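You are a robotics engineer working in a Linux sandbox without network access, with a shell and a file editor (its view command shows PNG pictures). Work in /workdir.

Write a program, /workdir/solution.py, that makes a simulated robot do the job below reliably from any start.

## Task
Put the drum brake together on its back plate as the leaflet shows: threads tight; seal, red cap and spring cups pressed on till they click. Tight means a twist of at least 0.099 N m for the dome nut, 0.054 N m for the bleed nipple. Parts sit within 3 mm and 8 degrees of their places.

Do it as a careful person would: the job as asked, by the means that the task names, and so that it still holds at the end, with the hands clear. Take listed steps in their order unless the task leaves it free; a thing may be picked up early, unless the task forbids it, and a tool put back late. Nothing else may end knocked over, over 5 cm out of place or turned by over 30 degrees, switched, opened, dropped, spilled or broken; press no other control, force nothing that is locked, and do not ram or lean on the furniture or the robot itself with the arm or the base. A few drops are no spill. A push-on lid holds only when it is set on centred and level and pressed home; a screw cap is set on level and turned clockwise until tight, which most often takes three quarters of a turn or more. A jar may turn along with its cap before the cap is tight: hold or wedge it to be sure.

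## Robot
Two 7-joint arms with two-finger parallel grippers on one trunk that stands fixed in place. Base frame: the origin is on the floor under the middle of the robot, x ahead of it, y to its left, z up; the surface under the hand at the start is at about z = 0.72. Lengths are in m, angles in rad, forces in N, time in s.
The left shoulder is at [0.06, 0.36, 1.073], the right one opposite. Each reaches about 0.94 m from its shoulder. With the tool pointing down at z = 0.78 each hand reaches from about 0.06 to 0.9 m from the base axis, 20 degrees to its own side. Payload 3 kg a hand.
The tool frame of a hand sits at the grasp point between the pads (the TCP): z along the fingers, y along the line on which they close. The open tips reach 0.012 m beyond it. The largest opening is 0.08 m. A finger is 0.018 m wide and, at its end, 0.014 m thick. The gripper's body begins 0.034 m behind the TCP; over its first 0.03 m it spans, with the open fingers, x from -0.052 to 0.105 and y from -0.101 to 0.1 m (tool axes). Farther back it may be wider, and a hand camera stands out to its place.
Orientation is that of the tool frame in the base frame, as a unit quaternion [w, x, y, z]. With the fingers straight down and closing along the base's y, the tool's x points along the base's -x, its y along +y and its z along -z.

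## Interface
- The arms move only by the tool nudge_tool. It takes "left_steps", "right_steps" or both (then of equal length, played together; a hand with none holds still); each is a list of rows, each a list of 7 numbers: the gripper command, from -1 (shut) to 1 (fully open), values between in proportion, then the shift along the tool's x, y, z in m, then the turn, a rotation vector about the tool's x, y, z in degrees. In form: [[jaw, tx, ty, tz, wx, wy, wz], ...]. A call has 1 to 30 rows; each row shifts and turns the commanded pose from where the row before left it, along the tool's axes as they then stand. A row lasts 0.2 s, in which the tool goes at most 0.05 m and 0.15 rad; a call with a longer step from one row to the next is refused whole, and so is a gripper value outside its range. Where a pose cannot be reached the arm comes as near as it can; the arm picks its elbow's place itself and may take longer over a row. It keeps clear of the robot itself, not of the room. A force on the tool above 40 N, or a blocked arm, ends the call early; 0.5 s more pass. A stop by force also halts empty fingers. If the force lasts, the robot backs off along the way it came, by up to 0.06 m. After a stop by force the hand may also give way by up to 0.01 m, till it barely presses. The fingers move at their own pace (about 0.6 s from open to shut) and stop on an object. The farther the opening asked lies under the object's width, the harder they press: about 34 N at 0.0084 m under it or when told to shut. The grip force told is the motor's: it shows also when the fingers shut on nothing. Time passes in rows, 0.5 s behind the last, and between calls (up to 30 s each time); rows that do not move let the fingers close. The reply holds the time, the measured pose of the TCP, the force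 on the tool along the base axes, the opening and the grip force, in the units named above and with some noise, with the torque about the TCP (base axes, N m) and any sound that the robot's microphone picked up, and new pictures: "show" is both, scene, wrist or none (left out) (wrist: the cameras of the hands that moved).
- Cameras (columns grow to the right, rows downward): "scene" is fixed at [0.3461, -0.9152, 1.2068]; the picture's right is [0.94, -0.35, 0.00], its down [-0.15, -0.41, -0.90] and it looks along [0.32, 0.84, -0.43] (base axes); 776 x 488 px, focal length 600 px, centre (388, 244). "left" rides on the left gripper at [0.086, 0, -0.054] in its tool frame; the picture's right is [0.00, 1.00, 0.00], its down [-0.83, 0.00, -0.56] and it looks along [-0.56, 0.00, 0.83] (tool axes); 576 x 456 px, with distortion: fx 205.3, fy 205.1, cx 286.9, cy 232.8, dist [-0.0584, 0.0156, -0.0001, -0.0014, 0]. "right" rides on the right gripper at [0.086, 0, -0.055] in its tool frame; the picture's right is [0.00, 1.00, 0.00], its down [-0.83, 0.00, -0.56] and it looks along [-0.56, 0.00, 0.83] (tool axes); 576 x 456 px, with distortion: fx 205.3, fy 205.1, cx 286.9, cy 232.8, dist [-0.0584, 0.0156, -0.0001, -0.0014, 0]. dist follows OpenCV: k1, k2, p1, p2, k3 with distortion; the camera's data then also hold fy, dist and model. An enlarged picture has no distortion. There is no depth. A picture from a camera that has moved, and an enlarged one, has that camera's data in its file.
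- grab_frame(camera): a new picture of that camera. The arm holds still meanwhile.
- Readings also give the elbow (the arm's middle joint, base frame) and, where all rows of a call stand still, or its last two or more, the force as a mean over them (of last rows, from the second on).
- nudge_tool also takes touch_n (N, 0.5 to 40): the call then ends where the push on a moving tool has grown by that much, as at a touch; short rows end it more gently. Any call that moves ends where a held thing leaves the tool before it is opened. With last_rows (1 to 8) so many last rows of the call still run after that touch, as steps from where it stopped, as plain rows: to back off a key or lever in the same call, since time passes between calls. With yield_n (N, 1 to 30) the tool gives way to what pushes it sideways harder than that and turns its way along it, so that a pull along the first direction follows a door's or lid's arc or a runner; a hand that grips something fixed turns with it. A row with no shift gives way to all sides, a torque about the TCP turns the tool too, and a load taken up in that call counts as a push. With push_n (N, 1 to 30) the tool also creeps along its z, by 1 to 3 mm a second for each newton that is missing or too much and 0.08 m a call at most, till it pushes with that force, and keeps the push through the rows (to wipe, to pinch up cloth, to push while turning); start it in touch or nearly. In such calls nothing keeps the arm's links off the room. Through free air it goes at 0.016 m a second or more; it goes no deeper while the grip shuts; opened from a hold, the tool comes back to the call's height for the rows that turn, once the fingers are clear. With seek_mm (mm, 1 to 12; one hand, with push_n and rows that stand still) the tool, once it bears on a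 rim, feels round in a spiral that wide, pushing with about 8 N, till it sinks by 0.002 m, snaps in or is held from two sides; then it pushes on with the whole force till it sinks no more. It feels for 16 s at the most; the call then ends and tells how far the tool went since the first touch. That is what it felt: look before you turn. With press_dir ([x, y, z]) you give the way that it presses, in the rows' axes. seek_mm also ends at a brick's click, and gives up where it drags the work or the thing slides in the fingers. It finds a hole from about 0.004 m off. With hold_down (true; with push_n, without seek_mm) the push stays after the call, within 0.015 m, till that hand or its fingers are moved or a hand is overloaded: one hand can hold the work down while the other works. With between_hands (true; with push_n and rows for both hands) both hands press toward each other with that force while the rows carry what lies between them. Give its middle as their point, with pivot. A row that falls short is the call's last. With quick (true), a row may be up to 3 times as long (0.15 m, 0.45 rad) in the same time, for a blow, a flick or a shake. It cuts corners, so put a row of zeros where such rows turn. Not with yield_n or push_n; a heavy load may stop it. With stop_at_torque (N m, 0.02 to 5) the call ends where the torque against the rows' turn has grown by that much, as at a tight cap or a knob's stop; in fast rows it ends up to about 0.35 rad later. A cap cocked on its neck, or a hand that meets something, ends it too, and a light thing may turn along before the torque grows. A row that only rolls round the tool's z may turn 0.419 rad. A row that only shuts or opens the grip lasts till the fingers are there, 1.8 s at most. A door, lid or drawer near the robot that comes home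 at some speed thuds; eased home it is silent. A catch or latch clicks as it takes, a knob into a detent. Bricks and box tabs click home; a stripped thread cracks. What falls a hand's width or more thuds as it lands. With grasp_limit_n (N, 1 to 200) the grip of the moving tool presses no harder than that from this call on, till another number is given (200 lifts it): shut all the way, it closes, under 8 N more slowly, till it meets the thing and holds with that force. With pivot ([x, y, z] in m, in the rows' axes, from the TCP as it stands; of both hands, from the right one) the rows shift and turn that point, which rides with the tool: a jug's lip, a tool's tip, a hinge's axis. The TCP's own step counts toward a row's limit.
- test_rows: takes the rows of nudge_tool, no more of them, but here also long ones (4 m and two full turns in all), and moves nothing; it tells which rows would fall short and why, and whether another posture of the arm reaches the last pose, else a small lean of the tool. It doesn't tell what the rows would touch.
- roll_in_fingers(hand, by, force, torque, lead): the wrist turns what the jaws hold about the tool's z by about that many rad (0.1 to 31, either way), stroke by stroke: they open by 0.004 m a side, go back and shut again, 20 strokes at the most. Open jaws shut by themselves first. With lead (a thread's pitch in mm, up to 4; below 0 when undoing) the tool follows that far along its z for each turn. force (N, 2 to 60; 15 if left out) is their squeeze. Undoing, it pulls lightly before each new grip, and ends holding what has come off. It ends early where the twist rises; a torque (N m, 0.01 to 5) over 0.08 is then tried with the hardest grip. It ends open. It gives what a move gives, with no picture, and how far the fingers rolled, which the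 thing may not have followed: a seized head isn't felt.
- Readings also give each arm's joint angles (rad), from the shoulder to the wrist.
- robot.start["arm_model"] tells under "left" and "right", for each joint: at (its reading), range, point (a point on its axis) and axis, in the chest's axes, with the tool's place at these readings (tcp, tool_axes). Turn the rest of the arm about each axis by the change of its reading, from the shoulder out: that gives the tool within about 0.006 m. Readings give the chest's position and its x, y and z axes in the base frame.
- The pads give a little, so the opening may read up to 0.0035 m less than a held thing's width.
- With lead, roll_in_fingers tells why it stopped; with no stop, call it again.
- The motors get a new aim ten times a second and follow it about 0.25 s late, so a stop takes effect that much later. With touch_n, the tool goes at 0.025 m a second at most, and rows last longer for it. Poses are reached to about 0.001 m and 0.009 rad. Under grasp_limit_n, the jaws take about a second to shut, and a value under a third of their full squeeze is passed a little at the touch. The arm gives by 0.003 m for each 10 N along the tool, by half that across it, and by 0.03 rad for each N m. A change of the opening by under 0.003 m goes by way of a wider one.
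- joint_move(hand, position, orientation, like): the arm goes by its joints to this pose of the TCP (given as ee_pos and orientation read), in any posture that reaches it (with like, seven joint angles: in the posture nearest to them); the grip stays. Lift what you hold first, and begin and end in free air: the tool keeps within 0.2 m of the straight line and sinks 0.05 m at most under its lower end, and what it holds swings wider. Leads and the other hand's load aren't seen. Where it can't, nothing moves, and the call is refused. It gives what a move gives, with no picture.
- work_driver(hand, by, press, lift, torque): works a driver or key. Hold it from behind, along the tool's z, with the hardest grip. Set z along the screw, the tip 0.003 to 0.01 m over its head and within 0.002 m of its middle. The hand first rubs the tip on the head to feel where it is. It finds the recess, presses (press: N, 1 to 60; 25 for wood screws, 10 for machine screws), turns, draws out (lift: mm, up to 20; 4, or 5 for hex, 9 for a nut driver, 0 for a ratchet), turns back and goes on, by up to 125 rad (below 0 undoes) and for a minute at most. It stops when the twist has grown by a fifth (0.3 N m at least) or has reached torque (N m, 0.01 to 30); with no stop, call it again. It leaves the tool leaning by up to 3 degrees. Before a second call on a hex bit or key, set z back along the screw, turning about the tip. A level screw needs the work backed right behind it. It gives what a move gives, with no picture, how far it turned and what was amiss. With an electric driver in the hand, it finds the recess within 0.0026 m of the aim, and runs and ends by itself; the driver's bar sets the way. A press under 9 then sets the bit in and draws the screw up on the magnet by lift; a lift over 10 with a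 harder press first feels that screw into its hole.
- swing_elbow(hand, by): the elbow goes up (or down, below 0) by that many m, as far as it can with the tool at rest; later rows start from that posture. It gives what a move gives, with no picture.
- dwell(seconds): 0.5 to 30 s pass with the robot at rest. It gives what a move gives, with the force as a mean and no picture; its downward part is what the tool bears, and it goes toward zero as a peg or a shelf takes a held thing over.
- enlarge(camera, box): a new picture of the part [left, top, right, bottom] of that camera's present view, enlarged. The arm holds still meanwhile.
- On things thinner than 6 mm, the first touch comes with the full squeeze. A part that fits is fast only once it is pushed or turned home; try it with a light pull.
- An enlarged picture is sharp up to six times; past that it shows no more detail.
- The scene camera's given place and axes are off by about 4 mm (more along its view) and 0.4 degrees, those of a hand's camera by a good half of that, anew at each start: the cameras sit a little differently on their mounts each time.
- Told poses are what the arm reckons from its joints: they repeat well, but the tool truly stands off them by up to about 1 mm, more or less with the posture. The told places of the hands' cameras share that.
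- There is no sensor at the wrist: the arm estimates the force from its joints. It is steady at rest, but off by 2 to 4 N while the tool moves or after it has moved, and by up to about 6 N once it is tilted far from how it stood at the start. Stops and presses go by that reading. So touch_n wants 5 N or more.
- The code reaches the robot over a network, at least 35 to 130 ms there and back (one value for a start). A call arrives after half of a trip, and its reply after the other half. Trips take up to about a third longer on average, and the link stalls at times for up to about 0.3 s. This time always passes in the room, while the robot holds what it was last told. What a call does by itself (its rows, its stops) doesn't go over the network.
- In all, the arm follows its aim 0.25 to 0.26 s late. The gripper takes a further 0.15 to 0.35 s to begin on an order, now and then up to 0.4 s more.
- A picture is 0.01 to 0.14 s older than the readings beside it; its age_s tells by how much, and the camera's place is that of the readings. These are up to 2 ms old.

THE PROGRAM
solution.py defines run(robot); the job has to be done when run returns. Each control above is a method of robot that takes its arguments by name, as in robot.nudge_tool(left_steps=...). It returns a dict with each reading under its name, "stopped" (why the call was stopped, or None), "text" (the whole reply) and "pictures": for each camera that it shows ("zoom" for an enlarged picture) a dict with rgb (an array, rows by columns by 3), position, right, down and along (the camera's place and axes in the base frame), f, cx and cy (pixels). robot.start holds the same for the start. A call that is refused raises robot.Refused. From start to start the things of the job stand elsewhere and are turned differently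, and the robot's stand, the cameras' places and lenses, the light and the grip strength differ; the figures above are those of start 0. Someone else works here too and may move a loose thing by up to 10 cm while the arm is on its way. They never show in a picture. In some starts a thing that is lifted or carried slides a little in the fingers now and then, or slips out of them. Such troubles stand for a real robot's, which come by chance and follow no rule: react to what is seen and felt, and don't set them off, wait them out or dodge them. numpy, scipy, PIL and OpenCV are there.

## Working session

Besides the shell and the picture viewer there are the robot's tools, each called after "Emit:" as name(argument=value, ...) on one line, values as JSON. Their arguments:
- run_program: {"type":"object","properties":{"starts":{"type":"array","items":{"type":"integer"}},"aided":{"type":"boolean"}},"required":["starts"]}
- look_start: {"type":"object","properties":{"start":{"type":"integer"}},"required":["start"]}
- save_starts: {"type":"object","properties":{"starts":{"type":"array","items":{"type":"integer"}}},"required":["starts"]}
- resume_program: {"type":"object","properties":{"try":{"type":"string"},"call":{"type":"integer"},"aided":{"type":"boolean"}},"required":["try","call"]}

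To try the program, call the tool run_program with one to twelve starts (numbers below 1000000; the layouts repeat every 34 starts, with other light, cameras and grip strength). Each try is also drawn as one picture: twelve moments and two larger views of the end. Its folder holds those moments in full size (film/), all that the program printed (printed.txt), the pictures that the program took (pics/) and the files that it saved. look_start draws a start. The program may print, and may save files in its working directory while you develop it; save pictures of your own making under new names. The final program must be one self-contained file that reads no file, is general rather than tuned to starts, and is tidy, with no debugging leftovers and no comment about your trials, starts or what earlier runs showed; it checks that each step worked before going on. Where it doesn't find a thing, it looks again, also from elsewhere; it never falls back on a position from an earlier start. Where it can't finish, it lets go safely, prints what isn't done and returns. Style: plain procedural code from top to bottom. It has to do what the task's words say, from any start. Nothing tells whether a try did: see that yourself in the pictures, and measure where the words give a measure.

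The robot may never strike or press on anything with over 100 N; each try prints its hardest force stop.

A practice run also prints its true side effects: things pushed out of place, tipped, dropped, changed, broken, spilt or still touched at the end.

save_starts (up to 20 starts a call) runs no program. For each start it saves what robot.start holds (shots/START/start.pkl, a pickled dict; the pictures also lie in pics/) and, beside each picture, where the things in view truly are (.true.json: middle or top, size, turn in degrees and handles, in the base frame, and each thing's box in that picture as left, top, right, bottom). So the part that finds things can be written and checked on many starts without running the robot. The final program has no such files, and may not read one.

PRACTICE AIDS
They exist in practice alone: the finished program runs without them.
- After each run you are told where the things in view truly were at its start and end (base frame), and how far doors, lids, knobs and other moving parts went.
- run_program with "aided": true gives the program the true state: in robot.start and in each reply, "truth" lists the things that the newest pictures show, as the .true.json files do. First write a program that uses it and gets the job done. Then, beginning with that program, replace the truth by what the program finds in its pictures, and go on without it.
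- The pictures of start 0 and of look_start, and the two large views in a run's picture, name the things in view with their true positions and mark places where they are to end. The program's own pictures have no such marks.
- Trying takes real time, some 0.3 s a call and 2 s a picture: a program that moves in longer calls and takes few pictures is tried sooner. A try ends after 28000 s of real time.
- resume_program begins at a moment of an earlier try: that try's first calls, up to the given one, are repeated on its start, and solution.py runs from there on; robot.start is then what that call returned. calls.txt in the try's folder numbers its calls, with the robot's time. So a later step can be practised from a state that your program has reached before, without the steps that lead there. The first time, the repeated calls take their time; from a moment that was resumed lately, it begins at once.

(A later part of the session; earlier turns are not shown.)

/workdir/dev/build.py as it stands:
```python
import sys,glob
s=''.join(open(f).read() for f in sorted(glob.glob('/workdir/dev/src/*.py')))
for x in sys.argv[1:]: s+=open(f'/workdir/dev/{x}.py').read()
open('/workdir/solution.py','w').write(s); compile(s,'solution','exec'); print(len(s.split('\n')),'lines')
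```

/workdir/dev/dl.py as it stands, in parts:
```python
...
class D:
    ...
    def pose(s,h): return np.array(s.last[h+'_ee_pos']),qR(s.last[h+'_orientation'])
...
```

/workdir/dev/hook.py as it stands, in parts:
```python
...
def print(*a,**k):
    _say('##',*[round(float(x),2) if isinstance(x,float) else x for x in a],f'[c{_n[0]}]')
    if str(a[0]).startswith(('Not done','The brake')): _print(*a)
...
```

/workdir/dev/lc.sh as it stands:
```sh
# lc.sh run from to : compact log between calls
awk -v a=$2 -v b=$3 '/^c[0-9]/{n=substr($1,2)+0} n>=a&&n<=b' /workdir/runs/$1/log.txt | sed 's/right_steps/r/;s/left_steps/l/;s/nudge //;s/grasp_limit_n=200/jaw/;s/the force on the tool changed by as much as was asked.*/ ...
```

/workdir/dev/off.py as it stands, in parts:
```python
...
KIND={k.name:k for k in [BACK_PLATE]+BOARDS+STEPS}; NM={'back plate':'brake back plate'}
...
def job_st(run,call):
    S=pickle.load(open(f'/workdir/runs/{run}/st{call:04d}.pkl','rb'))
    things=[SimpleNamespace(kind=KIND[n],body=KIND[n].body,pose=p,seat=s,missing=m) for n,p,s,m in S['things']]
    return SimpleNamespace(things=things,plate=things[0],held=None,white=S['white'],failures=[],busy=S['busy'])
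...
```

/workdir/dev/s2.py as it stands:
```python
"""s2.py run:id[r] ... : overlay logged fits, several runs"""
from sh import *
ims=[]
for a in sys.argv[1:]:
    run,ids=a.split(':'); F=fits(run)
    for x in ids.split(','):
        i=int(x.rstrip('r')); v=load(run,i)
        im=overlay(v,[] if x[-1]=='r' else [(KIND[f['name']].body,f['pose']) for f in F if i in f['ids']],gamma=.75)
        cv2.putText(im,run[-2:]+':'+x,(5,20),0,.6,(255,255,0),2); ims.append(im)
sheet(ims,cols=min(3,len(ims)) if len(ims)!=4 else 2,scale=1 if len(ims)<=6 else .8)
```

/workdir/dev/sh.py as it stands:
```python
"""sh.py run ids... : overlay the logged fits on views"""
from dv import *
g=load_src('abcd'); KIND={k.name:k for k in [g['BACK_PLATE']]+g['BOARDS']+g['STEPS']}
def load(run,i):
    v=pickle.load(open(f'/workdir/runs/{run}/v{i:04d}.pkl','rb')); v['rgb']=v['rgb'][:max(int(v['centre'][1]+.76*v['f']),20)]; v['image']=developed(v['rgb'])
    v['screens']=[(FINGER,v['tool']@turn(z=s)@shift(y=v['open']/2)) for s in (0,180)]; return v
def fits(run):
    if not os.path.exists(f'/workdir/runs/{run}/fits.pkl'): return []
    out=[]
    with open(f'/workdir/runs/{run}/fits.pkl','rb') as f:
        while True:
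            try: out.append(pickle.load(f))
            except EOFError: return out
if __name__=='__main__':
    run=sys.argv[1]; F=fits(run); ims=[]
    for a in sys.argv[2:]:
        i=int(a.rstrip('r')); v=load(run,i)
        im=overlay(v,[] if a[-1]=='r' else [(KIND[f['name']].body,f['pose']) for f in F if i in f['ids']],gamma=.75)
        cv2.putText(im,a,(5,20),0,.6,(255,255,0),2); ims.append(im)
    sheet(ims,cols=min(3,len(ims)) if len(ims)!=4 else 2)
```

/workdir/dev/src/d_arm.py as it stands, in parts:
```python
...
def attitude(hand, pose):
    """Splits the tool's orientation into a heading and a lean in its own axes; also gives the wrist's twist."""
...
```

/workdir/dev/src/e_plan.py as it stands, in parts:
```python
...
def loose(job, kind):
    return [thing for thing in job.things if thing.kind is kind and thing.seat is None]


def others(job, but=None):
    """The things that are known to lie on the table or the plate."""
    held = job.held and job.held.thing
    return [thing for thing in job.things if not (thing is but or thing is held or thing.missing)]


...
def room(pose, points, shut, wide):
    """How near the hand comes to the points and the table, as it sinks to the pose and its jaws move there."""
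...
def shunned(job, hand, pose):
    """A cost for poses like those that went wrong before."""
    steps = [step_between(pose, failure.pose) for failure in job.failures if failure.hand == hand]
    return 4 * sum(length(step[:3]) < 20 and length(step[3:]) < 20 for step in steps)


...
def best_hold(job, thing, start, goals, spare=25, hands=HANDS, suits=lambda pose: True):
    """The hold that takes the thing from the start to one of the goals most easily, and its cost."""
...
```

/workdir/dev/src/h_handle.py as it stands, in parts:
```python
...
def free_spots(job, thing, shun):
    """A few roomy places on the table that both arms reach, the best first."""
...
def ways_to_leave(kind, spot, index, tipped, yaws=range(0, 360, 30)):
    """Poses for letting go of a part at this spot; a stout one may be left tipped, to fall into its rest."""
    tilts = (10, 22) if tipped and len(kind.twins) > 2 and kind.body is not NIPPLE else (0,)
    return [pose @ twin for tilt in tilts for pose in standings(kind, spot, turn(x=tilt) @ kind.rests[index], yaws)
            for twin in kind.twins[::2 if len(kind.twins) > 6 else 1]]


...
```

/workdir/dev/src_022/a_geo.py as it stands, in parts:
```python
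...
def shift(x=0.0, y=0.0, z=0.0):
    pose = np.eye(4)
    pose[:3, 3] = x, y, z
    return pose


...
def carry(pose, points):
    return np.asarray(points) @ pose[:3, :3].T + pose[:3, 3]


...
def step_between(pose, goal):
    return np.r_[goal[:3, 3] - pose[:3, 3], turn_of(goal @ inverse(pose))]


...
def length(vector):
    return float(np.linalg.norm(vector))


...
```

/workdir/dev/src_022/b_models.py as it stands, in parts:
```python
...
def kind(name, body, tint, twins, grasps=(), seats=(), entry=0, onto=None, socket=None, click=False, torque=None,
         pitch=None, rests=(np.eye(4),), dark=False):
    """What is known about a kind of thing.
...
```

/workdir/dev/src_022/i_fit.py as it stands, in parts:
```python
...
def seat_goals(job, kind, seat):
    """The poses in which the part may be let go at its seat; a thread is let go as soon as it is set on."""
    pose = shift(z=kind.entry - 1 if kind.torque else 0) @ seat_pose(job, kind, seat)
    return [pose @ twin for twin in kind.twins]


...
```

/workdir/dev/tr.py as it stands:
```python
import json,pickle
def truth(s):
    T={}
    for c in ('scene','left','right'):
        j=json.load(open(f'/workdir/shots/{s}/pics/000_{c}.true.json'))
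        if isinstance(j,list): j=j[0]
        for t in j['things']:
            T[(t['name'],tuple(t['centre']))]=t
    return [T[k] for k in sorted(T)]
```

```bash
cd /workdir/dev; sh lc.sh 022_start36 494 545 170 | grep -v "^c[0-9]* t[0-9]* [lr]=[0-9]* \[" | head -40; cat > t40.py <<'E'
from off import *
job=job_st('022_start36',494); kind=KIND['dome nut']
for th in loose(job,kind):
    goals=seat_goals(job,kind,kind.seats[0])
    t=time.time(); c,h=best_hold(job,th,th.pose,goals); print(th.pose[:3,3],th.pose[2,:3],'direct',c,h and attitude(h.hand,h.pose),time.time()-t)
    for spot in free_spots(job,th,np.empty((0,2)))[:1]:
      for idx in (0,1):
        t=time.time(); places=ways_to_leave(kind,spot,idx,idx==0); c,h=best_hold(job,th,th.pose,places); print('move',idx,c,h and (attitude(h.hand,h.pose),h.width,h.wide,h.pose[:3,3]),time.time()-t)
E
python3 t40.py
```

```text
c495 t1216 r=1 jaw [697.2 -42.9 796.6] F [-0.4 0.3 0.6] w27.8 M0.020 
 fit dome nut v[497] sight met 0.68 step [0.51 0.88 -0.01 0.12 -0.09 -0.16] at [534.19 -102.3 727.05]
c501 t1226 r=6 touch_n=8 [530.8 -106.8 741.6] F [0.4 -0.2 2.4] w27.8 stopped in row 6 (right hand): touch
## Setback: the fingers met something on their way to the dome nut. [c501]
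c502 t1228 r=1 jaw [530.5 -107.7 741.7] F [0.3 0.2 0.6] w33.8 M0.300 
c504 t1232 r=1 jaw [531. -107.1 781.1] F [-0.5 0. 1.8] w80.1 M0.230 
 exam dome nut v[506, 508] sure 0.64 at [533.6 -102.9 727.4] up [-0.01 1. -0.02]
#> found dome nut [533.6 -102.9 727.1] up [0. 1. 0.] [c508]
## == dome nut [534. -103. 727.] [c508]
## restand? dome nut [c508]
c509 t1249 r=1 jaw [533.9 -101.9 838.4] F [-0.1 0.1 1.2] w28.3 M0.110 
 fit dome nut v[511] sight met 0.67 step [0.23 0.42 0.37 0.18 -0.14 -0.35] at [533.82 -102.46 727.43]
c514 t1257 r=6 touch_n=8 [531.4 -108.5 740.5] F [-0.3 -0.2 2.4] w28.3 stopped in row 6 (right hand): touch
## Setback: the fingers met something on their way to the dome nut. [c514]
c515 t1259 r=1 jaw [530.6 -108.5 740.6] F [-0.5 -0.1 1.6] w34.3 M0.150 
c517 t1263 r=1 jaw [530.6 -107.8 780.5] F [0.3 -0.9 0.5] w79.6 M0.150 
 exam dome nut v[519, 521] sure 0.64 at [533.8 -102.9 727.1] up [-0.01 1. -0.01]
#> found dome nut [533.8 -102.9 727.1] up [0. 1. 0.] [c521]
## == dome nut [534. -103. 727.] [c521]
## restand? dome nut [c521]
c522 t1280 l=1 jaw [378.6 499.2 1002.3] F [2.9 -0.2 -0.7] w28.1 M0.150 
c525 t1293 swing by=0.3 [532. -107.9 754.7] F [1.1 0.8 -1.8] w28.1 M0.420 left hand out of reach, approached as far as the arm can: row 1
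 fit dome nut v[526] sight met 0.61 step [-0.55 0.73 -0.3 0.35 -0.19 -0.53] at [533.24 -102.15 726.76]
c529 t1298 l=7 touch_n=8 [530.3 -107.3 735.2] F [0.6 2.3 4.3] w28.1 
c530 t1300 l=1 jaw [530.3 -107.6 735.2] F [0. -0.2 3.9] w14.8 M0.250 
 gripped dome nut left width 16.3 att 61.0 [-0. -30. 0.] 151.0 place [-1.07 -0. 10.42]
 fit dome nut v[532] sight_held met 0.68 step [-0.26 -0.35 0.77 0.65 0.55 -0.31] at [532.95 -102.45 748.23]
 fit dome nut v[532] sight_held met 0.67 step [-0.21 -0.25 0.76 0.63 0.5 -0.25] at [533.01 -102.35 748.21]
c535 t1315 swing by=0.3 [447.6 -18.9 753.] F [-0.1 -0.5 -2.5] w14.8 M-0.050 left hand out of reach, approached as far as the arm can: row 1
 fit dome nut v[536] sight_held met 0.70 step [-0.26 -0.55 0.44 0.69 -0.39 -1.03] at [450.13 -14.58 744.6]
 fit dome nut v[536] sight_held met 0.74 step [-0.36 -0.72 -0.28 0.6 -0.22 -0.97] at [450.03 -14.74 743.89]
c539 t1322 l=11 touch_n=5 [447.7 -19.1 739.2] F [-0.6 -0.8 -0.2] w14.8 stopped in row 11 (left hand): touch
c540 t1323 l=1 jaw [447.7 -19.1 739.2] F [-0.4 -0.7 -0.2] w21.8 M0.100 
 fit dome nut v[542] sight met 0.65 step [-2.48 -4.15 -0.08 0.11 -0.05 0.65] at [447.57 -19.24 728.42]
## restood True 3s [c542]
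c543 t1329 r=1 jaw [381.4 -501.5 998.] F [0.6 2.1 1.] w26.3 M0.000 
[ 533.68 -103.18  727.06] [ 0. -1.  0.] direct 19.005175030562263 (np.float64(60.734184603897944), array([ -0., -30.,   0.]), np.float64(-12.37815052559165)) 0.07776165008544922
move 0 13.28958058954024 ((np.float64(60.734184603897944), array([ -0., -30.,   0.]), np.float64(-12.37815052559165)), 16.3, 28.3, array([ 530.66, -108.56,  734.47])) 0.14438128471374512
move 1 13.268783017469286 ((np.float64(60.73418460409161), array([ -0., -20.,   0.]), np.float64(-12.458757371463577)), 16.3, 28.3, array([ 531.34, -107.34,  735.6 ])) 1.0089211463928223
[ 434.42 -105.68  728.84] [-0. -0.  1.] direct 1.1383994438170864 (np.float64(90.40989199579494), array([ 0.03,  0.07, -0.  ]), np.float64(11.22304184614839)) 0.0562288761138916
move 0 4.157063147072907 ((np.float64(-89.59010800420506), array([-0.03, -0.07,  0.  ]), np.float64(6.60934282048359)), 14, 26, array([ 434.42, -105.67,  736.34])) 2.3551859855651855
move 1 inf None 0.018369197845458984
```

```bash
cd /workdir/dev; cat t39.py; cat > t40.py <<'E'
from off import *
job=job_st('022_start36',494); kind=KIND['dome nut']
th=loose(job,kind)[0]
places=ways_to_leave(kind,free_spots(job,th,np.empty((0,2)))[0],0,True); c,h=best_hold(job,th,th.pose,places)
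for o in others(job,th):
    P=carry(o.pose,o.body['cloud'])
    r=[round(room(shift(z=z)@h.pose,P,h.width,h.wide),1) for z in (0,3,6,9,12)]
    if min(r)<6: print(o.kind.name,o.pose[:3,3],r)
print(room(h.pose,carry(th.pose,th.body['cloud']),h.width+4,h.wide))
E
python3 t40.py; python3 s2.py 022_start36:497,511,526; grep -n "spring" ../runs/022_start36/log.txt | grep "found\|sight met\|==" | cut -c1-150
```

```text
from off import *
run,vid=sys.argv[1],int(sys.argv[2]); pos=np.array(sys.argv[3:6],float)
v=load(run,vid); job=job_at(v); T=v['tool'].copy(); T[:3,3]=pos; print(attitude(v['hand'],T),v['open'])
for t in job.things:
    if t.missing: continue
    P=carry(t.pose,t.body['cloud']); r=room(T,P,v['open'],v['open'])
    if r<5.9:
        L=carry(inverse(T),P); print(t.kind.name,round(r,1),t.pose[:3,3])
print('corners',np.sort(carry(T,hand_corners(v['open']))[:,2])[:30:3])
sheet([overlay(v,[],gamma=.75)],cols=1)
back plate [636.44 -27.5  721.18] [np.float64(1.5), np.float64(4.5), np.float64(6.0), np.float64(6.0), np.float64(6.0)]
spring board [ 654.55 -301.04  720.  ] [np.float64(1.5), np.float64(4.5), np.float64(6.0), np.float64(6.0), np.float64(6.0)]
shoe board [626.23 254.51 720.75] [np.float64(1.5), np.float64(4.5), np.float64(6.0), np.float64(6.0), np.float64(6.0)]
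brake shoe [651.59  16.34 757.69] [np.float64(1.5), np.float64(4.5), np.float64(6.0), np.float64(6.0), np.float64(6.0)]
brake shoe [628.56 -72.92 757.87] [np.float64(1.5), np.float64(4.5), np.float64(6.0), np.float64(6.0), np.float64(6.0)]
anchor link [697.35 -43.37 761.21] [np.float64(1.5), np.float64(4.5), np.float64(6.0), np.float64(6.0), np.float64(6.0)]
adjuster strut [590.08 131.23 738.62] [np.float64(1.5), np.float64(4.5), np.float64(6.0), np.float64(6.0), np.float64(6.0)]
wheel cylinder [574.38 -11.76 756.79] [np.float64(1.5), np.float64(4.5), np.float64(6.0), np.float64(6.0), np.float64(6.0)]
hub seal [636.46 -27.52 753.52] [np.float64(1.5), np.float64(4.5), np.float64(6.0), np.float64(6.0), np.float64(6.0)]
steady spring [524.55 -82.45 726.92] [np.float64(1.3), np.float64(1.3), np.float64(2.0), np.float64(3.8), np.float64(6.0)]
steady spring [ 770.47 -220.08  726.92] [np.float64(1.5), np.float64(4.5), np.float64(6.0), np.float64(6.0), np.float64(6.0)]
dust cap [574.54 -12.03 794.83] [np.float64(1.5), np.float64(4.5), np.float64(6.0), np.float64(6.0), np.float64(6.0)]
spring cup [ 595.22 -393.65  739.41] [np.float64(1.5), np.float64(4.5), np.float64(6.0), np.float64(6.0), np.float64(6.0)]
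spring cup [ 595.6  -332.05  738.94] [np.float64(1.5), np.float64(4.5), np.float64(6.0), np.float64(6.0), np.float64(6.0)]
dome nut [ 434.42 -105.68  728.84] [np.float64(1.5), np.float64(4.5), np.float64(6.0), np.float64(6.0), np.float64(6.0)]
bleed nipple [574.47 -11.49 785.05] [np.float64(1.5), np.float64(4.5), np.float64(6.0), np.float64(6.0), np.float64(6.0)]
1.5384917997876073
36:#> found spring board [ 654.5 -301.   720. ] up [ 0. -0.  1.] [c56]
79:#> found steady spring [524.6 -82.5 726.9] up [-0.  0.  1.] [c99]
84:#> found steady spring [ 770.5 -220.1  726.9] up [ 0. -0.  1.] [c104]
94:#> found spring cup [ 595.2 -393.6  739.4] up [-0. -0.  1.] [c114]
99:#> found spring cup [ 595.6 -332.   738.9] up [-0. -0.  1.] [c119]
834:## == steady spring [525. -82. 727.] [c788]
838:   fit steady spring v[792] sight met 0.62 step [ 2.07  2.41 -0.98 -0.45 -0.   -3.97] at [526.62 -80.04 725.94] 0.1s
841:   fit steady spring v[795] sight met 0.60 step [-0.08 -0.4  -0.12 -0.27  0.01 -4.92] at [526.55 -80.44 726.8 ] 0.1s
844:   fit steady spring v[798] sight met 0.64 step [-0.54 -0.24  0.63 -0.07 -0.07 -3.21] at [526.01 -80.68 727.55] 0.1s
866:## == steady spring [ 770. -220.  727.] [c816]
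869:   fit steady spring v[819] sight met 0.63 step [ 1.11  0.59 -0.22 -0.02 -0.16 -1.19] at [ 771.58 -219.49  726.7 ] 0.1s
898:#> found steady spring [654.1  36.5 766.7] up [-0. -0.  1.] [c844]
899:## == steady spring [654.  36. 767.] [c844]
900:## == spring cup [ 596. -332.  739.] [c844]
903:   fit spring cup v[847] sight met 0.73 step [ 0.2   0.76  0.21 -0.08  0.09  0.72] at [ 595.8  -331.29  739.14] 0.1s
927:## == spring cup [ 595. -394.  739.] [c867]
930:   fit spring cup v[870] sight met 0.75 step [ 0.23  0.27 -0.19 -0.09  0.12  0.42] at [ 595.45 -393.38  739.23] 0.1s
```

View /workdir/dev/m.png

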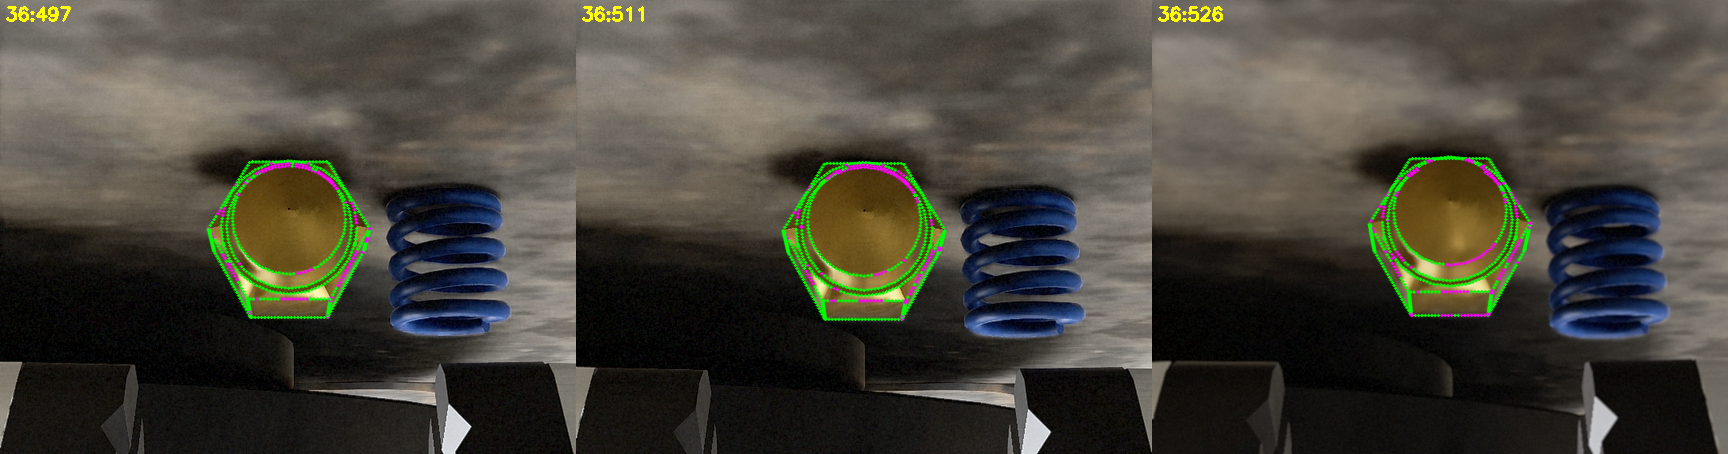

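```bash
cd /workdir/dev; python3 - <<'E'
def sub(f,a,b,n=1):
    p='/workdir/dev/'+f; s=open(p).read(); assert s.count(a)>=1,(f,a); assert n==0 or s.count(a)==n,(f,a,s.count(a)); open(p,'w').write(s.replace(a,b))
sub('src/e_plan.py','''    steps = [step_between(pose, failure.pose) for failure in job.failures if failure.hand == hand]
    return 4 * sum(length(step[:3]) < 20 and length(step[3:]) < 20 for step in steps)
''','''    steps = [(step_between(pose, failure.pose), 6 if failure.hand == hand else 3) for failure in job.failures]
    return sum(cost for step, cost in steps if length(step[:3]) < 20 and length(step[3:]) < 20)
''')
E
python3 build.py hook
```

```text
1900 lines
```

Emit:
run_program(starts=[37,40,45,46,52,53,102,106,110], aided=true)

```text
start 37: the program ran to its end; ended at 84 s after 52 calls; force stops 0; side effects: none; picture: runs/023_start37/film.png
truly, at the start (base frame, m): brake back plate middle [0.808, -0.043, 0.75], turned 179.0 degrees; brake shoe middle [0.655, 0.368, 0.744], turned 90.0 degrees; steady spring middle [0.715, -0.325, 0.736], turned 12.0 degrees; brake shoe middle [0.568, 0.25, 0.738], turned -80.0 degrees; steady spring middle [0.614, -0.072, 0.727], turned -43.0 degrees; adjuster strut middle [0.648, 0.457, 0.731], turned -169.0 degrees; anchor link middle [0.638, -0.378, 0.741], turned -91.0 degrees; wheel cylinder middle [0.807, -0.408, 0.742], turned -164.0 degrees; dome nut middle [0.609, 0.062, 0.728], turned -153.0 degrees; spring cup middle [0.579, -0.325, 0.739], turned -91.0 degrees; dome nut middle [0.403, -0.344, 0.728], turned -81.0 degrees; spring cup middle [0.578, -0.387, 0.739], turned -91.0 degrees; bleed nipple middle [0.576, -0.138, 0.731], turned -32.0 degrees; dust cap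 middle [0.669, -0.121, 0.727], turned 53.0 degrees; hub seal middle [0.722, -0.198, 0.735], turned -50.0 degrees; shoe board middle [0.655, 0.28, 0.731], turned -90.0 degrees
truly, at the end (base frame, m): brake back plate middle [0.808, -0.043, 0.75], turned 179.0 degrees; brake shoe middle [0.655, 0.368, 0.744], turned 90.0 degrees; steady spring middle [0.715, -0.325, 0.736], turned 12.0 degrees; brake shoe middle [0.568, 0.25, 0.738], turned -80.0 degrees; steady spring middle [0.614, -0.072, 0.727], turned -43.0 degrees; adjuster strut middle [0.648, 0.457, 0.731], turned -169.0 degrees; anchor link middle [0.638, -0.378, 0.741], turned -91.0 degrees; wheel cylinder middle [0.807, -0.408, 0.742], turned -164.0 degrees; dome nut middle [0.609, 0.062, 0.728], turned -153.0 degrees; spring cup middle [0.579, -0.325, 0.739], turned -91.0 degrees; dome nut middle [0.403, -0.344, 0.728], turned -81.0 degrees; spring cup middle [0.578, -0.387, 0.739], turned -91.0 degrees; bleed nipple middle [0.576, -0.138, 0.731], turned -32.0 degrees; dust cap middle [0.669, -0.121, 0.727], turned 53.0 degrees; hub seal middle [0.722, -0.198, 0.735], turned -50.0 degrees; pebble middle [1.0, -0.177, 0.725], turned 53.0 degrees
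^^^^^^^^^^^^^^^^^^^^^^^^^^^^^^^^^^^^^^^^^
  File "solution.py", line 1829, in find
    _find(job,thing,charts); _say('#> found',thing.kind.name,thing.pose[:3,3].round(1),'up',thing.pose[2,:3],f'[c{_n[0]}]')
    ~~~~~^^^^^^^^^^^^^^^^^^
  File "solution.py", line 1302, in find
    for sure, place in sightings(job, thing, charts):
                       ~~~~~~~~~^^^^^^^^^^^^^^^^^^^^
  File "solution.py", line 1293, in sightings
    empty += [starts[0][:2, 3]] * (sure < HOPELESS)
             ~~~~~~~~~~~~~~~~~~~^~~~~~~~~~~~~~~~~~~
TypeError: can't multiply sequence by non-int of type 'numpy.bool'

start 40: the program ran to its end; ended at 79 s after 51 calls; force stops 0; side effects: none; picture: runs/023_start40/film.png
truly, at the start (base frame, m): brake back plate middle [0.773, -0.04, 0.75], turned 91.0 degrees; brake shoe middle [0.592, 0.407, 0.744], turned 106.0 degrees; steady spring middle [0.744, -0.334, 0.736], turned 179.0 degrees; brake shoe middle [0.617, 0.319, 0.744], turned -74.0 degrees; steady spring middle [0.411, -0.44, 0.727], turned -38.0 degrees; adjuster strut middle [0.563, 0.209, 0.74], turned -118.0 degrees; anchor link middle [0.655, -0.383, 0.741], turned -90.0 degrees; wheel cylinder middle [0.696, -0.255, 0.751], turned 78.0 degrees; dome nut middle [0.595, -0.055, 0.728], turned -15.0 degrees; spring cup middle [0.595, -0.331, 0.739], turned -90.0 degrees; dome nut middle [0.658, -0.501, 0.728], turned -97.0 degrees; spring cup middle [0.595, -0.393, 0.739], turned -90.0 degrees; bleed nipple middle [0.543, -0.189, 0.731], turned -146.0 degrees; dust cap middle [0.526, -0.269, 0.727], turned 142.0 degrees; hub seal middle [0.495, -0.381, 0.726], turned -69.0 degrees; shoe board middle [0.616, 0.323, 0.731], turned -74.0 degrees
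truly, at the end (base frame, m): brake back plate middle [0.773, -0.04, 0.75], turned 91.0 degrees; brake shoe middle [0.592, 0.407, 0.744], turned 106.0 degrees; steady spring middle [0.744, -0.334, 0.736], turned 179.0 degrees; brake shoe middle [0.617, 0.319, 0.744], turned -74.0 degrees; steady spring middle [0.411, -0.44, 0.727], turned -38.0 degrees; adjuster strut middle [0.563, 0.209, 0.74], turned -118.0 degrees; anchor link middle [0.655, -0.383, 0.741], turned -90.0 degrees; wheel cylinder middle [0.696, -0.255, 0.751], turned 78.0 degrees; dome nut middle [0.595, -0.055, 0.728], turned -15.0 degrees; spring cup middle [0.595, -0.331, 0.739], turned -90.0 degrees; dome nut middle [0.658, -0.501, 0.728], turned -97.0 degrees; spring cup middle [0.595, -0.393, 0.739], turned -90.0 degrees; bleed nipple middle [0.543, -0.189, 0.731], turned -146.0 degrees; dust cap middle [0.526, -0.269, 0.727], turned 142.0 degrees; hub seal middle [0.495, -0.381, 0.726], turned -69.0 degrees; pebble middle [1.0, -0.177, 0.725], turned 53.0 degrees
^^^^^^^^^^^^^^^^^^^^^^^^^^^^^^^^^^^^^^^^^
  File "solution.py", line 1829, in find
    _find(job,thing,charts); _say('#> found',thing.kind.name,thing.pose[:3,3].round(1),'up',thing.pose[2,:3],f'[c{_n[0]}]')
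    ~~~~~^^^^^^^^^^^^^^^^^^
  File "solution.py", line 1302, in find
    for sure, place in sightings(job, thing, charts):
                       ~~~~~~~~~^^^^^^^^^^^^^^^^^^^^
  File "solution.py", line 1293, in sightings
    empty += [starts[0][:2, 3]] * (sure < HOPELESS)
             ~~~~~~~~~~~~~~~~~~~^~~~~~~~~~~~~~~~~~~
TypeError: can't multiply sequence by non-int of type 'numpy.bool'

start 45: the program ran to its end; ended at 83 s after 53 calls; force stops 0; side effects: none; picture: runs/023_start45/film.png
truly, at the start (base frame, m): brake back plate middle [0.595, -0.037, 0.75], turned 76.0 degrees; brake shoe middle [0.667, 0.336, 0.744], turned 84.0 degrees; steady spring middle [0.797, 0.076, 0.727], turned 81.0 degrees; brake shoe middle [0.657, 0.245, 0.744], turned -96.0 degrees; steady spring middle [0.888, -0.141, 0.727], turned 147.0 degrees; adjuster strut middle [0.617, 0.14, 0.738], turned -149.0 degrees; anchor link middle [0.705, -0.383, 0.741], turned -90.0 degrees; wheel cylinder middle [0.746, -0.255, 0.751], turned -173.0 degrees; dome nut middle [0.578, -0.257, 0.728], turned 157.0 degrees; spring cup middle [0.645, -0.331, 0.739], turned -90.0 degrees; dome nut middle [0.742, -0.422, 0.737], turned 7.0 degrees; spring cup middle [0.645, -0.393, 0.739], turned -90.0 degrees; bleed nipple middle [0.761, -0.121, 0.731], turned -178.0 degrees; dust cap middle [0.925, -0.347, 0.727], turned -145.0 degrees; hub seal middle [0.777, -0.027, 0.726], turned 86.0 degrees; shoe board middle [0.657, 0.249, 0.731], turned -96.0 degrees
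truly, at the end (base frame, m): brake back plate middle [0.595, -0.037, 0.75], turned 76.0 degrees; brake shoe middle [0.667, 0.336, 0.744], turned 84.0 degrees; steady spring middle [0.797, 0.076, 0.727], turned 81.0 degrees; brake shoe middle [0.657, 0.245, 0.744], turned -96.0 degrees; steady spring middle [0.888, -0.141, 0.727], turned 147.0 degrees; adjuster strut middle [0.617, 0.14, 0.738], turned -149.0 degrees; anchor link middle [0.705, -0.383, 0.741], turned -90.0 degrees; wheel cylinder middle [0.746, -0.255, 0.751], turned -173.0 degrees; dome nut middle [0.578, -0.257, 0.728], turned 157.0 degrees; spring cup middle [0.645, -0.331, 0.739], turned -90.0 degrees; dome nut middle [0.742, -0.422, 0.737], turned 7.0 degrees; spring cup middle [0.645, -0.393, 0.739], turned -90.0 degrees; bleed nipple middle [0.761, -0.121, 0.731], turned -178.0 degrees; dust cap middle [0.925, -0.347, 0.727], turned -145.0 degrees; hub seal middle [0.777, -0.027, 0.726], turned 86.0 degrees; shoe board middle [0.657, 0.249, 0.731], turned -96.0 degrees
^^^^^^^^^^^^^^^^^^^^^^^^^^^^^^^^^^^^^^^^^
  File "solution.py", line 1829, in find
    _find(job,thing,charts); _say('#> found',thing.kind.name,thing.pose[:3,3].round(1),'up',thing.pose[2,:3],f'[c{_n[0]}]')
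    ~~~~~^^^^^^^^^^^^^^^^^^
  File "solution.py", line 1302, in find
    for sure, place in sightings(job, thing, charts):
                       ~~~~~~~~~^^^^^^^^^^^^^^^^^^^^
  File "solution.py", line 1293, in sightings
    empty += [starts[0][:2, 3]] * (sure < HOPELESS)
             ~~~~~~~~~~~~~~~~~~~^~~~~~~~~~~~~~~~~~~
TypeError: can't multiply sequence by non-int of type 'numpy.bool'

start 46: the program ran to its end; ended at 76 s after 50 calls; force stops 0; side effects: none; picture: runs/023_start46/film.png
truly, at the start (base frame, m): brake back plate middle [0.696, 0.011, 0.75], turned 89.0 degrees; brake shoe middle [0.614, 0.372, 0.744], turned 93.0 degrees; steady spring middle [0.537, -0.041, 0.727], turned 93.0 degrees; brake shoe middle [0.607, 0.265, 0.744], turned -74.0 degrees; steady spring middle [0.56, 0.043, 0.727], turned 134.0 degrees; adjuster strut middle [0.625, 0.176, 0.746], turned 3.0 degrees; anchor link middle [0.632, -0.383, 0.741], turned -91.0 degrees; wheel cylinder middle [0.631, -0.274, 0.751], turned 91.0 degrees; dome nut middle [0.67, -0.249, 0.737], turned -171.0 degrees; spring cup middle [0.573, -0.33, 0.739], turned -91.0 degrees; dome nut middle [0.628, -0.216, 0.737], turned -110.0 degrees; spring cup middle [0.571, -0.392, 0.739], turned -91.0 degrees; bleed nipple middle [0.657, -0.147, 0.731], turned 133.0 degrees; dust cap middle [0.567, -0.122, 0.727], turned 110.0 degrees; hub seal middle [0.869, -0.114, 0.726], turned 23.0 degrees; spring board middle [0.633, -0.3, 0.729], turned -91.0 degrees
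truly, at the end (base frame, m): brake back plate middle [0.696, 0.011, 0.75], turned 89.0 degrees; brake shoe middle [0.614, 0.372, 0.744], turned 93.0 degrees; steady spring middle [0.537, -0.041, 0.727], turned 93.0 degrees; brake shoe middle [0.607, 0.265, 0.744], turned -74.0 degrees; steady spring middle [0.56, 0.043, 0.727], turned 134.0 degrees; adjuster strut middle [0.625, 0.176, 0.746], turned 3.0 degrees; anchor link middle [0.632, -0.383, 0.741], turned -91.0 degrees; wheel cylinder middle [0.631, -0.274, 0.751], turned 91.0 degrees; dome nut middle [0.67, -0.249, 0.737], turned -171.0 degrees; spring cup middle [0.573, -0.33, 0.739], turned -91.0 degrees; dome nut middle [0.628, -0.216, 0.737], turned -110.0 degrees; spring cup middle [0.571, -0.392, 0.739], turned -91.0 degrees; bleed nipple middle [0.657, -0.147, 0.731], turned 133.0 degrees; dust cap middle [0.567, -0.122, 0.727], turned 110.0 degrees; hub seal middle [0.869, -0.114, 0.726], turned 23.0 degrees; shoe board middle [0.619, 0.284, 0.731], turned -87.0 degrees
^^^^^^^^^^^^^^^^^^^^^^^^^^^^^^^^^^^^^^^^^
  File "solution.py", line 1829, in find
    _find(job,thing,charts); _say('#> found',thing.kind.name,thing.pose[:3,3].round(1),'up',thing.pose[2,:3],f'[c{_n[0]}]')
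    ~~~~~^^^^^^^^^^^^^^^^^^
  File "solution.py", line 1302, in find
    for sure, place in sightings(job, thing, charts):
                       ~~~~~~~~~^^^^^^^^^^^^^^^^^^^^
  File "solution.py", line 1293, in sightings
    empty += [starts[0][:2, 3]] * (sure < HOPELESS)
             ~~~~~~~~~~~~~~~~~~~^~~~~~~~~~~~~~~~~~~
TypeError: can't multiply sequence by non-int of type 'numpy.bool'

start 52: the program ran to its end; ended at 78 s after 50 calls; force stops 0; side effects: none; picture: runs/023_start52/film.png
truly, at the start (base frame, m): brake back plate middle [0.545, 0.033, 0.75], turned 24.0 degrees; brake shoe middle [0.655, 0.418, 0.744], turned 90.0 degrees; steady spring middle [0.555, -0.123, 0.726], turned 89.0 degrees; brake shoe middle [0.655, 0.272, 0.745], turned -141.0 degrees; steady spring middle [0.834, 0.042, 0.727], turned 84.0 degrees; adjuster strut middle [0.755, 0.106, 0.731], turned 163.0 degrees; anchor link middle [0.655, -0.333, 0.741], turned -90.0 degrees; wheel cylinder middle [0.517, -0.316, 0.742], turned 52.0 degrees; dome nut middle [0.616, -0.112, 0.727], turned 161.0 degrees; spring cup middle [0.595, -0.281, 0.739], turned -90.0 degrees; dome nut middle [0.795, -0.226, 0.728], turned 100.0 degrees; spring cup middle [0.595, -0.343, 0.739], turned -90.0 degrees; bleed nipple middle [0.621, -0.174, 0.74], turned 97.0 degrees; dust cap middle [0.747, 0.002, 0.727], turned -118.0 degrees; hub seal middle [0.715, -0.249, 0.735], turned 170.0 degrees; spring board middle [0.655, -0.25, 0.729], turned -90.0 degrees
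truly, at the end (base frame, m): brake back plate middle [0.545, 0.033, 0.75], turned 24.0 degrees; brake shoe middle [0.655, 0.418, 0.744], turned 90.0 degrees; steady spring middle [0.555, -0.123, 0.726], turned 89.0 degrees; brake shoe middle [0.655, 0.272, 0.745], turned -141.0 degrees; steady spring middle [0.834, 0.042, 0.727], turned 84.0 degrees; adjuster strut middle [0.755, 0.106, 0.731], turned 163.0 degrees; anchor link middle [0.655, -0.333, 0.741], turned -90.0 degrees; wheel cylinder middle [0.517, -0.316, 0.742], turned 52.0 degrees; dome nut middle [0.616, -0.112, 0.727], turned 161.0 degrees; spring cup middle [0.595, -0.281, 0.739], turned -90.0 degrees; dome nut middle [0.795, -0.226, 0.728], turned 100.0 degrees; spring cup middle [0.595, -0.343, 0.739], turned -90.0 degrees; bleed nipple middle [0.621, -0.174, 0.74], turned 97.0 degrees; dust cap middle [0.747, 0.002, 0.727], turned -118.0 degrees; hub seal middle [0.715, -0.249, 0.735], turned 170.0 degrees; spring board middle [0.655, -0.25, 0.729], turned -90.0 degrees
^^^^^^^^^^^^^^^^^^^^^^^^^^^^^^^^^^^^^^^^^
  File "solution.py", line 1829, in find
    _find(job,thing,charts); _say('#> found',thing.kind.name,thing.pose[:3,3].round(1),'up',thing.pose[2,:3],f'[c{_n[0]}]')
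    ~~~~~^^^^^^^^^^^^^^^^^^
  File "solution.py", line 1302, in find
    for sure, place in sightings(job, thing, charts):
                       ~~~~~~~~~^^^^^^^^^^^^^^^^^^^^
  File "solution.py", line 1293, in sightings
    empty += [starts[0][:2, 3]] * (sure < HOPELESS)
             ~~~~~~~~~~~~~~~~~~~^~~~~~~~~~~~~~~~~~~
TypeError: can't multiply sequence by non-int of type 'numpy.bool'

start 53: the program ran to its end; ended at 75 s after 50 calls; force stops 0; side effects: none; picture: runs/023_start53/film.png
truly, at the start (base frame, m): brake back plate middle [0.68, 0.081, 0.75], turned 83.0 degrees; brake shoe middle [0.605, 0.468, 0.744], turned 90.0 degrees; steady spring middle [0.698, 0.214, 0.727], turned -9.0 degrees; brake shoe middle [0.574, 0.265, 0.745], turned 94.0 degrees; steady spring middle [0.584, -0.105, 0.736], turned 159.0 degrees; adjuster strut middle [0.451, 0.406, 0.729], turned -108.0 degrees; anchor link middle [0.605, -0.283, 0.741], turned -90.0 degrees; wheel cylinder middle [0.497, -0.024, 0.742], turned 37.0 degrees; dome nut middle [0.657, -0.138, 0.737], turned -164.0 degrees; spring cup middle [0.545, -0.231, 0.739], turned -90.0 degrees; dome nut middle [0.522, -0.144, 0.737], turned 77.0 degrees; spring cup middle [0.545, -0.293, 0.739], turned -90.0 degrees; bleed nipple middle [0.669, -0.237, 0.74], turned 170.0 degrees; dust cap middle [0.837, -0.01, 0.727], turned 117.0 degrees; hub seal middle [0.42, -0.214, 0.726], turned 59.0 degrees; shoe board middle [0.605, 0.38, 0.731], turned -90.0 degrees
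truly, at the end (base frame, m): brake back plate middle [0.68, 0.081, 0.75], turned 83.0 degrees; brake shoe middle [0.605, 0.468, 0.744], turned 90.0 degrees; steady spring middle [0.698, 0.214, 0.727], turned -9.0 degrees; brake shoe middle [0.574, 0.265, 0.745], turned 94.0 degrees; steady spring middle [0.584, -0.105, 0.736], turned 159.0 degrees; adjuster strut middle [0.451, 0.406, 0.729], turned -108.0 degrees; anchor link middle [0.605, -0.283, 0.741], turned -90.0 degrees; wheel cylinder middle [0.497, -0.024, 0.742], turned 37.0 degrees; dome nut middle [0.657, -0.138, 0.737], turned -164.0 degrees; spring cup middle [0.545, -0.231, 0.739], turned -90.0 degrees; dome nut middle [0.522, -0.144, 0.737], turned 77.0 degrees; spring cup middle [0.545, -0.293, 0.739], turned -90.0 degrees; bleed nipple middle [0.669, -0.237, 0.74], turned 170.0 degrees; dust cap middle [0.837, -0.01, 0.727], turned 117.0 degrees; hub seal middle [0.42, -0.214, 0.726], turned 59.0 degrees; spring board middle [0.605, -0.2, 0.729], turned -90.0 degrees
^^^^^^^^^^^^^^^^^^^^^^^^^^^^^^^^^^^^^^^^^
  File "solution.py", line 1829, in find
    _find(job,thing,charts); _say('#> found',thing.kind.name,thing.pose[:3,3].round(1),'up',thing.pose[2,:3],f'[c{_n[0]}]')
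    ~~~~~^^^^^^^^^^^^^^^^^^
  File "solution.py", line 1302, in find
    for sure, place in sightings(job, thing, charts):
                       ~~~~~~~~~^^^^^^^^^^^^^^^^^^^^
  File "solution.py", line 1293, in sightings
    empty += [starts[0][:2, 3]] * (sure < HOPELESS)
             ~~~~~~~~~~~~~~~~~~~^~~~~~~~~~~~~~~~~~~
TypeError: can't multiply sequence by non-int of type 'numpy.bool'

start 102: the program ran to its end; ended at 82 s after 51 calls; force stops 0; side effects: none; picture: runs/023_start102/film.png
truly, at the start (base frame, m): brake back plate middle [0.681, -0.092, 0.75], turned 95.0 degrees; brake shoe middle [0.576, 0.311, 0.744], turned 84.0 degrees; steady spring middle [0.655, -0.332, 0.736], turned -26.0 degrees; brake shoe middle [0.566, 0.219, 0.744], turned -96.0 degrees; steady spring middle [0.483, -0.062, 0.727], turned -6.0 degrees; adjuster strut middle [0.531, 0.04, 0.729], turned 19.0 degrees; anchor link middle [0.594, -0.449, 0.741], turned -92.0 degrees; wheel cylinder middle [0.467, -0.205, 0.742], turned -165.0 degrees; dome nut middle [0.483, -0.148, 0.728], turned 121.0 degrees; spring cup middle [0.536, -0.395, 0.739], turned -92.0 degrees; dome nut middle [0.645, -0.263, 0.737], turned 8.0 degrees; spring cup middle [0.534, -0.457, 0.739], turned -92.0 degrees; bleed nipple middle [0.448, -0.385, 0.731], turned -38.0 degrees; dust cap middle [0.809, -0.448, 0.727], turned -2.0 degrees; hub seal middle [0.444, -0.011, 0.726], turned 166.0 degrees; spring board middle [0.597, -0.366, 0.729], turned -92.0 degrees
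truly, at the end (base frame, m): brake back plate middle [0.681, -0.092, 0.75], turned 95.0 degrees; brake shoe middle [0.576, 0.311, 0.744], turned 84.0 degrees; steady spring middle [0.655, -0.332, 0.736], turned -26.0 degrees; brake shoe middle [0.566, 0.219, 0.744], turned -96.0 degrees; steady spring middle [0.483, -0.062, 0.727], turned -6.0 degrees; adjuster strut middle [0.531, 0.04, 0.729], turned 19.0 degrees; anchor link middle [0.594, -0.449, 0.741], turned -92.0 degrees; wheel cylinder middle [0.467, -0.205, 0.742], turned -165.0 degrees; dome nut middle [0.483, -0.148, 0.728], turned 121.0 degrees; spring cup middle [0.536, -0.395, 0.739], turned -92.0 degrees; dome nut middle [0.645, -0.263, 0.737], turned 8.0 degrees; spring cup middle [0.534, -0.457, 0.739], turned -92.0 degrees; bleed nipple middle [0.448, -0.385, 0.731], turned -38.0 degrees; dust cap middle [0.809, -0.448, 0.727], turned -2.0 degrees; hub seal middle [0.444, -0.011, 0.726], turned 166.0 degrees; spring board middle [0.597, -0.366, 0.729], turned -92.0 degrees
,3].round(1),'up',thing.pose[2,:3],f'[c{_n[0]}]')
    ~~~~~^^^^^^^^^^^^^^^^^^
  File "solution.py", line 1302, in find
    for sure, place in sightings(job, thing, charts):
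                       ~~~~~~~~~^^^^^^^^^^^^^^^^^^^^
  File "solution.py", line 1878, in sightings
    for i,x in enumerate(_sightings(job,thing,charts)):
               ~~~~~~~~~^^^^^^^^^^^^^^^^^^^^^^^^^^^^^^
  File "solution.py", line 1293, in sightings
    empty += [starts[0][:2, 3]] * (sure < HOPELESS)
             ~~~~~~~~~~~~~~~~~~~^~~~~~~~~~~~~~~~~~~
TypeError: can't multiply sequence by non-int of type 'numpy.bool'

start 106: the program ran to its end; ended at 81 s after 50 calls; force stops 0; side effects: none; picture: runs/023_start106/film.png
truly, at the start (base frame, m): brake back plate middle [0.499, -0.062, 0.75], turned -174.0 degrees; brake shoe middle [0.597, 0.296, 0.744], turned 85.0 degrees; steady spring middle [0.517, -0.252, 0.736], turned -53.0 degrees; brake shoe middle [0.59, 0.205, 0.744], turned -95.0 degrees; steady spring middle [0.682, -0.072, 0.727], turned 41.0 degrees; adjuster strut middle [0.579, 0.428, 0.731], turned 132.0 degrees; anchor link middle [0.605, -0.433, 0.741], turned -90.0 degrees; wheel cylinder middle [0.458, -0.363, 0.742], turned -57.0 degrees; dome nut middle [0.791, -0.44, 0.728], turned 91.0 degrees; spring cup middle [0.545, -0.381, 0.739], turned -90.0 degrees; dome nut middle [0.628, -0.269, 0.737], turned -27.0 degrees; spring cup middle [0.545, -0.443, 0.739], turned -90.0 degrees; bleed nipple middle [0.575, -0.333, 0.74], turned 83.0 degrees; dust cap middle [0.634, -0.149, 0.727], turned 105.0 degrees; hub seal middle [0.368, -0.36, 0.726], turned 25.0 degrees; shoe board middle [0.59, 0.209, 0.731], turned -95.0 degrees
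truly, at the end (base frame, m): brake back plate middle [0.499, -0.062, 0.75], turned -174.0 degrees; brake shoe middle [0.597, 0.296, 0.744], turned 85.0 degrees; steady spring middle [0.517, -0.252, 0.736], turned -53.0 degrees; brake shoe middle [0.59, 0.205, 0.744], turned -95.0 degrees; steady spring middle [0.682, -0.072, 0.727], turned 41.0 degrees; adjuster strut middle [0.579, 0.428, 0.731], turned 132.0 degrees; anchor link middle [0.605, -0.433, 0.741], turned -90.0 degrees; wheel cylinder middle [0.458, -0.363, 0.742], turned -57.0 degrees; dome nut middle [0.791, -0.44, 0.728], turned 91.0 degrees; spring cup middle [0.545, -0.381, 0.739], turned -90.0 degrees; dome nut middle [0.628, -0.269, 0.737], turned -27.0 degrees; spring cup middle [0.545, -0.443, 0.739], turned -90.0 degrees; bleed nipple middle [0.575, -0.333, 0.74], turned 83.0 degrees; dust cap middle [0.634, -0.149, 0.727], turned 105.0 degrees; hub seal middle [0.368, -0.36, 0.726], turned 25.0 degrees; shoe board middle [0.59, 0.209, 0.731], turned -95.0 degrees
,3].round(1),'up',thing.pose[2,:3],f'[c{_n[0]}]')
    ~~~~~^^^^^^^^^^^^^^^^^^
  File "solution.py", line 1302, in find
    for sure, place in sightings(job, thing, charts):
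                       ~~~~~~~~~^^^^^^^^^^^^^^^^^^^^
  File "solution.py", line 1878, in sightings
    for i,x in enumerate(_sightings(job,thing,charts)):
               ~~~~~~~~~^^^^^^^^^^^^^^^^^^^^^^^^^^^^^^
  File "solution.py", line 1293, in sightings
    empty += [starts[0][:2, 3]] * (sure < HOPELESS)
             ~~~~~~~~~~~~~~~~~~~^~~~~~~~~~~~~~~~~~~
TypeError: can't multiply sequence by non-int of type 'numpy.bool'

start 110: the program ran to its end; ended at 75 s after 51 calls; force stops 0; side effects: none; picture: runs/023_start110/film.png
truly, at the start (base frame, m): brake back plate middle [0.702, 0.111, 0.75], turned 178.0 degrees; brake shoe middle [0.558, 0.474, 0.744], turned 93.0 degrees; steady spring middle [0.852, -0.188, 0.727], turned -9.0 degrees; brake shoe middle [0.563, 0.382, 0.744], turned -87.0 degrees; steady spring middle [0.84, -0.222, 0.727], turned 4.0 degrees; adjuster strut middle [0.589, 0.251, 0.74], turned -180.0 degrees; anchor link middle [0.605, -0.283, 0.741], turned -90.0 degrees; wheel cylinder middle [0.478, -0.248, 0.742], turned -166.0 degrees; dome nut middle [0.572, -0.083, 0.737], turned -166.0 degrees; spring cup middle [0.545, -0.231, 0.739], turned -90.0 degrees; dome nut middle [0.65, -0.177, 0.737], turned -161.0 degrees; spring cup middle [0.545, -0.293, 0.739], turned -90.0 degrees; bleed nipple middle [0.727, -0.342, 0.731], turned 158.0 degrees; dust cap middle [0.487, -0.093, 0.727], turned 9.0 degrees; hub seal middle [0.542, 0.023, 0.726], turned -171.0 degrees; shoe board middle [0.562, 0.386, 0.731], turned -87.0 degrees
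truly, at the end (base frame, m): brake back plate middle [0.702, 0.111, 0.75], turned 178.0 degrees; brake shoe middle [0.558, 0.474, 0.744], turned 93.0 degrees; steady spring middle [0.852, -0.188, 0.727], turned -9.0 degrees; brake shoe middle [0.563, 0.382, 0.744], turned -87.0 degrees; steady spring middle [0.84, -0.222, 0.727], turned 4.0 degrees; adjuster strut middle [0.589, 0.251, 0.74], turned -180.0 degrees; anchor link middle [0.605, -0.283, 0.741], turned -90.0 degrees; wheel cylinder middle [0.478, -0.248, 0.742], turned -166.0 degrees; dome nut middle [0.572, -0.083, 0.737], turned -166.0 degrees; spring cup middle [0.545, -0.231, 0.739], turned -90.0 degrees; dome nut middle [0.65, -0.177, 0.737], turned -161.0 degrees; spring cup middle [0.545, -0.293, 0.739], turned -90.0 degrees; bleed nipple middle [0.727, -0.342, 0.731], turned 158.0 degrees; dust cap middle [0.487, -0.093, 0.727], turned 9.0 degrees; hub seal middle [0.542, 0.023, 0.726], turned -171.0 degrees; pebble middle [0.95, -0.077, 0.725], turned 53.0 degrees
,3].round(1),'up',thing.pose[2,:3],f'[c{_n[0]}]')
    ~~~~~^^^^^^^^^^^^^^^^^^
  File "solution.py", line 1302, in find
    for sure, place in sightings(job, thing, charts):
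                       ~~~~~~~~~^^^^^^^^^^^^^^^^^^^^
  File "solution.py", line 1878, in sightings
    for i,x in enumerate(_sightings(job,thing,charts)):
               ~~~~~~~~~^^^^^^^^^^^^^^^^^^^^^^^^^^^^^^
  File "solution.py", line 1293, in sightings
    empty += [starts[0][:2, 3]] * (sure < HOPELESS)
             ~~~~~~~~~~~~~~~~~~~^~~~~~~~~~~~~~~~~~~
TypeError: can't multiply sequence by non-int of type 'numpy.bool'
```

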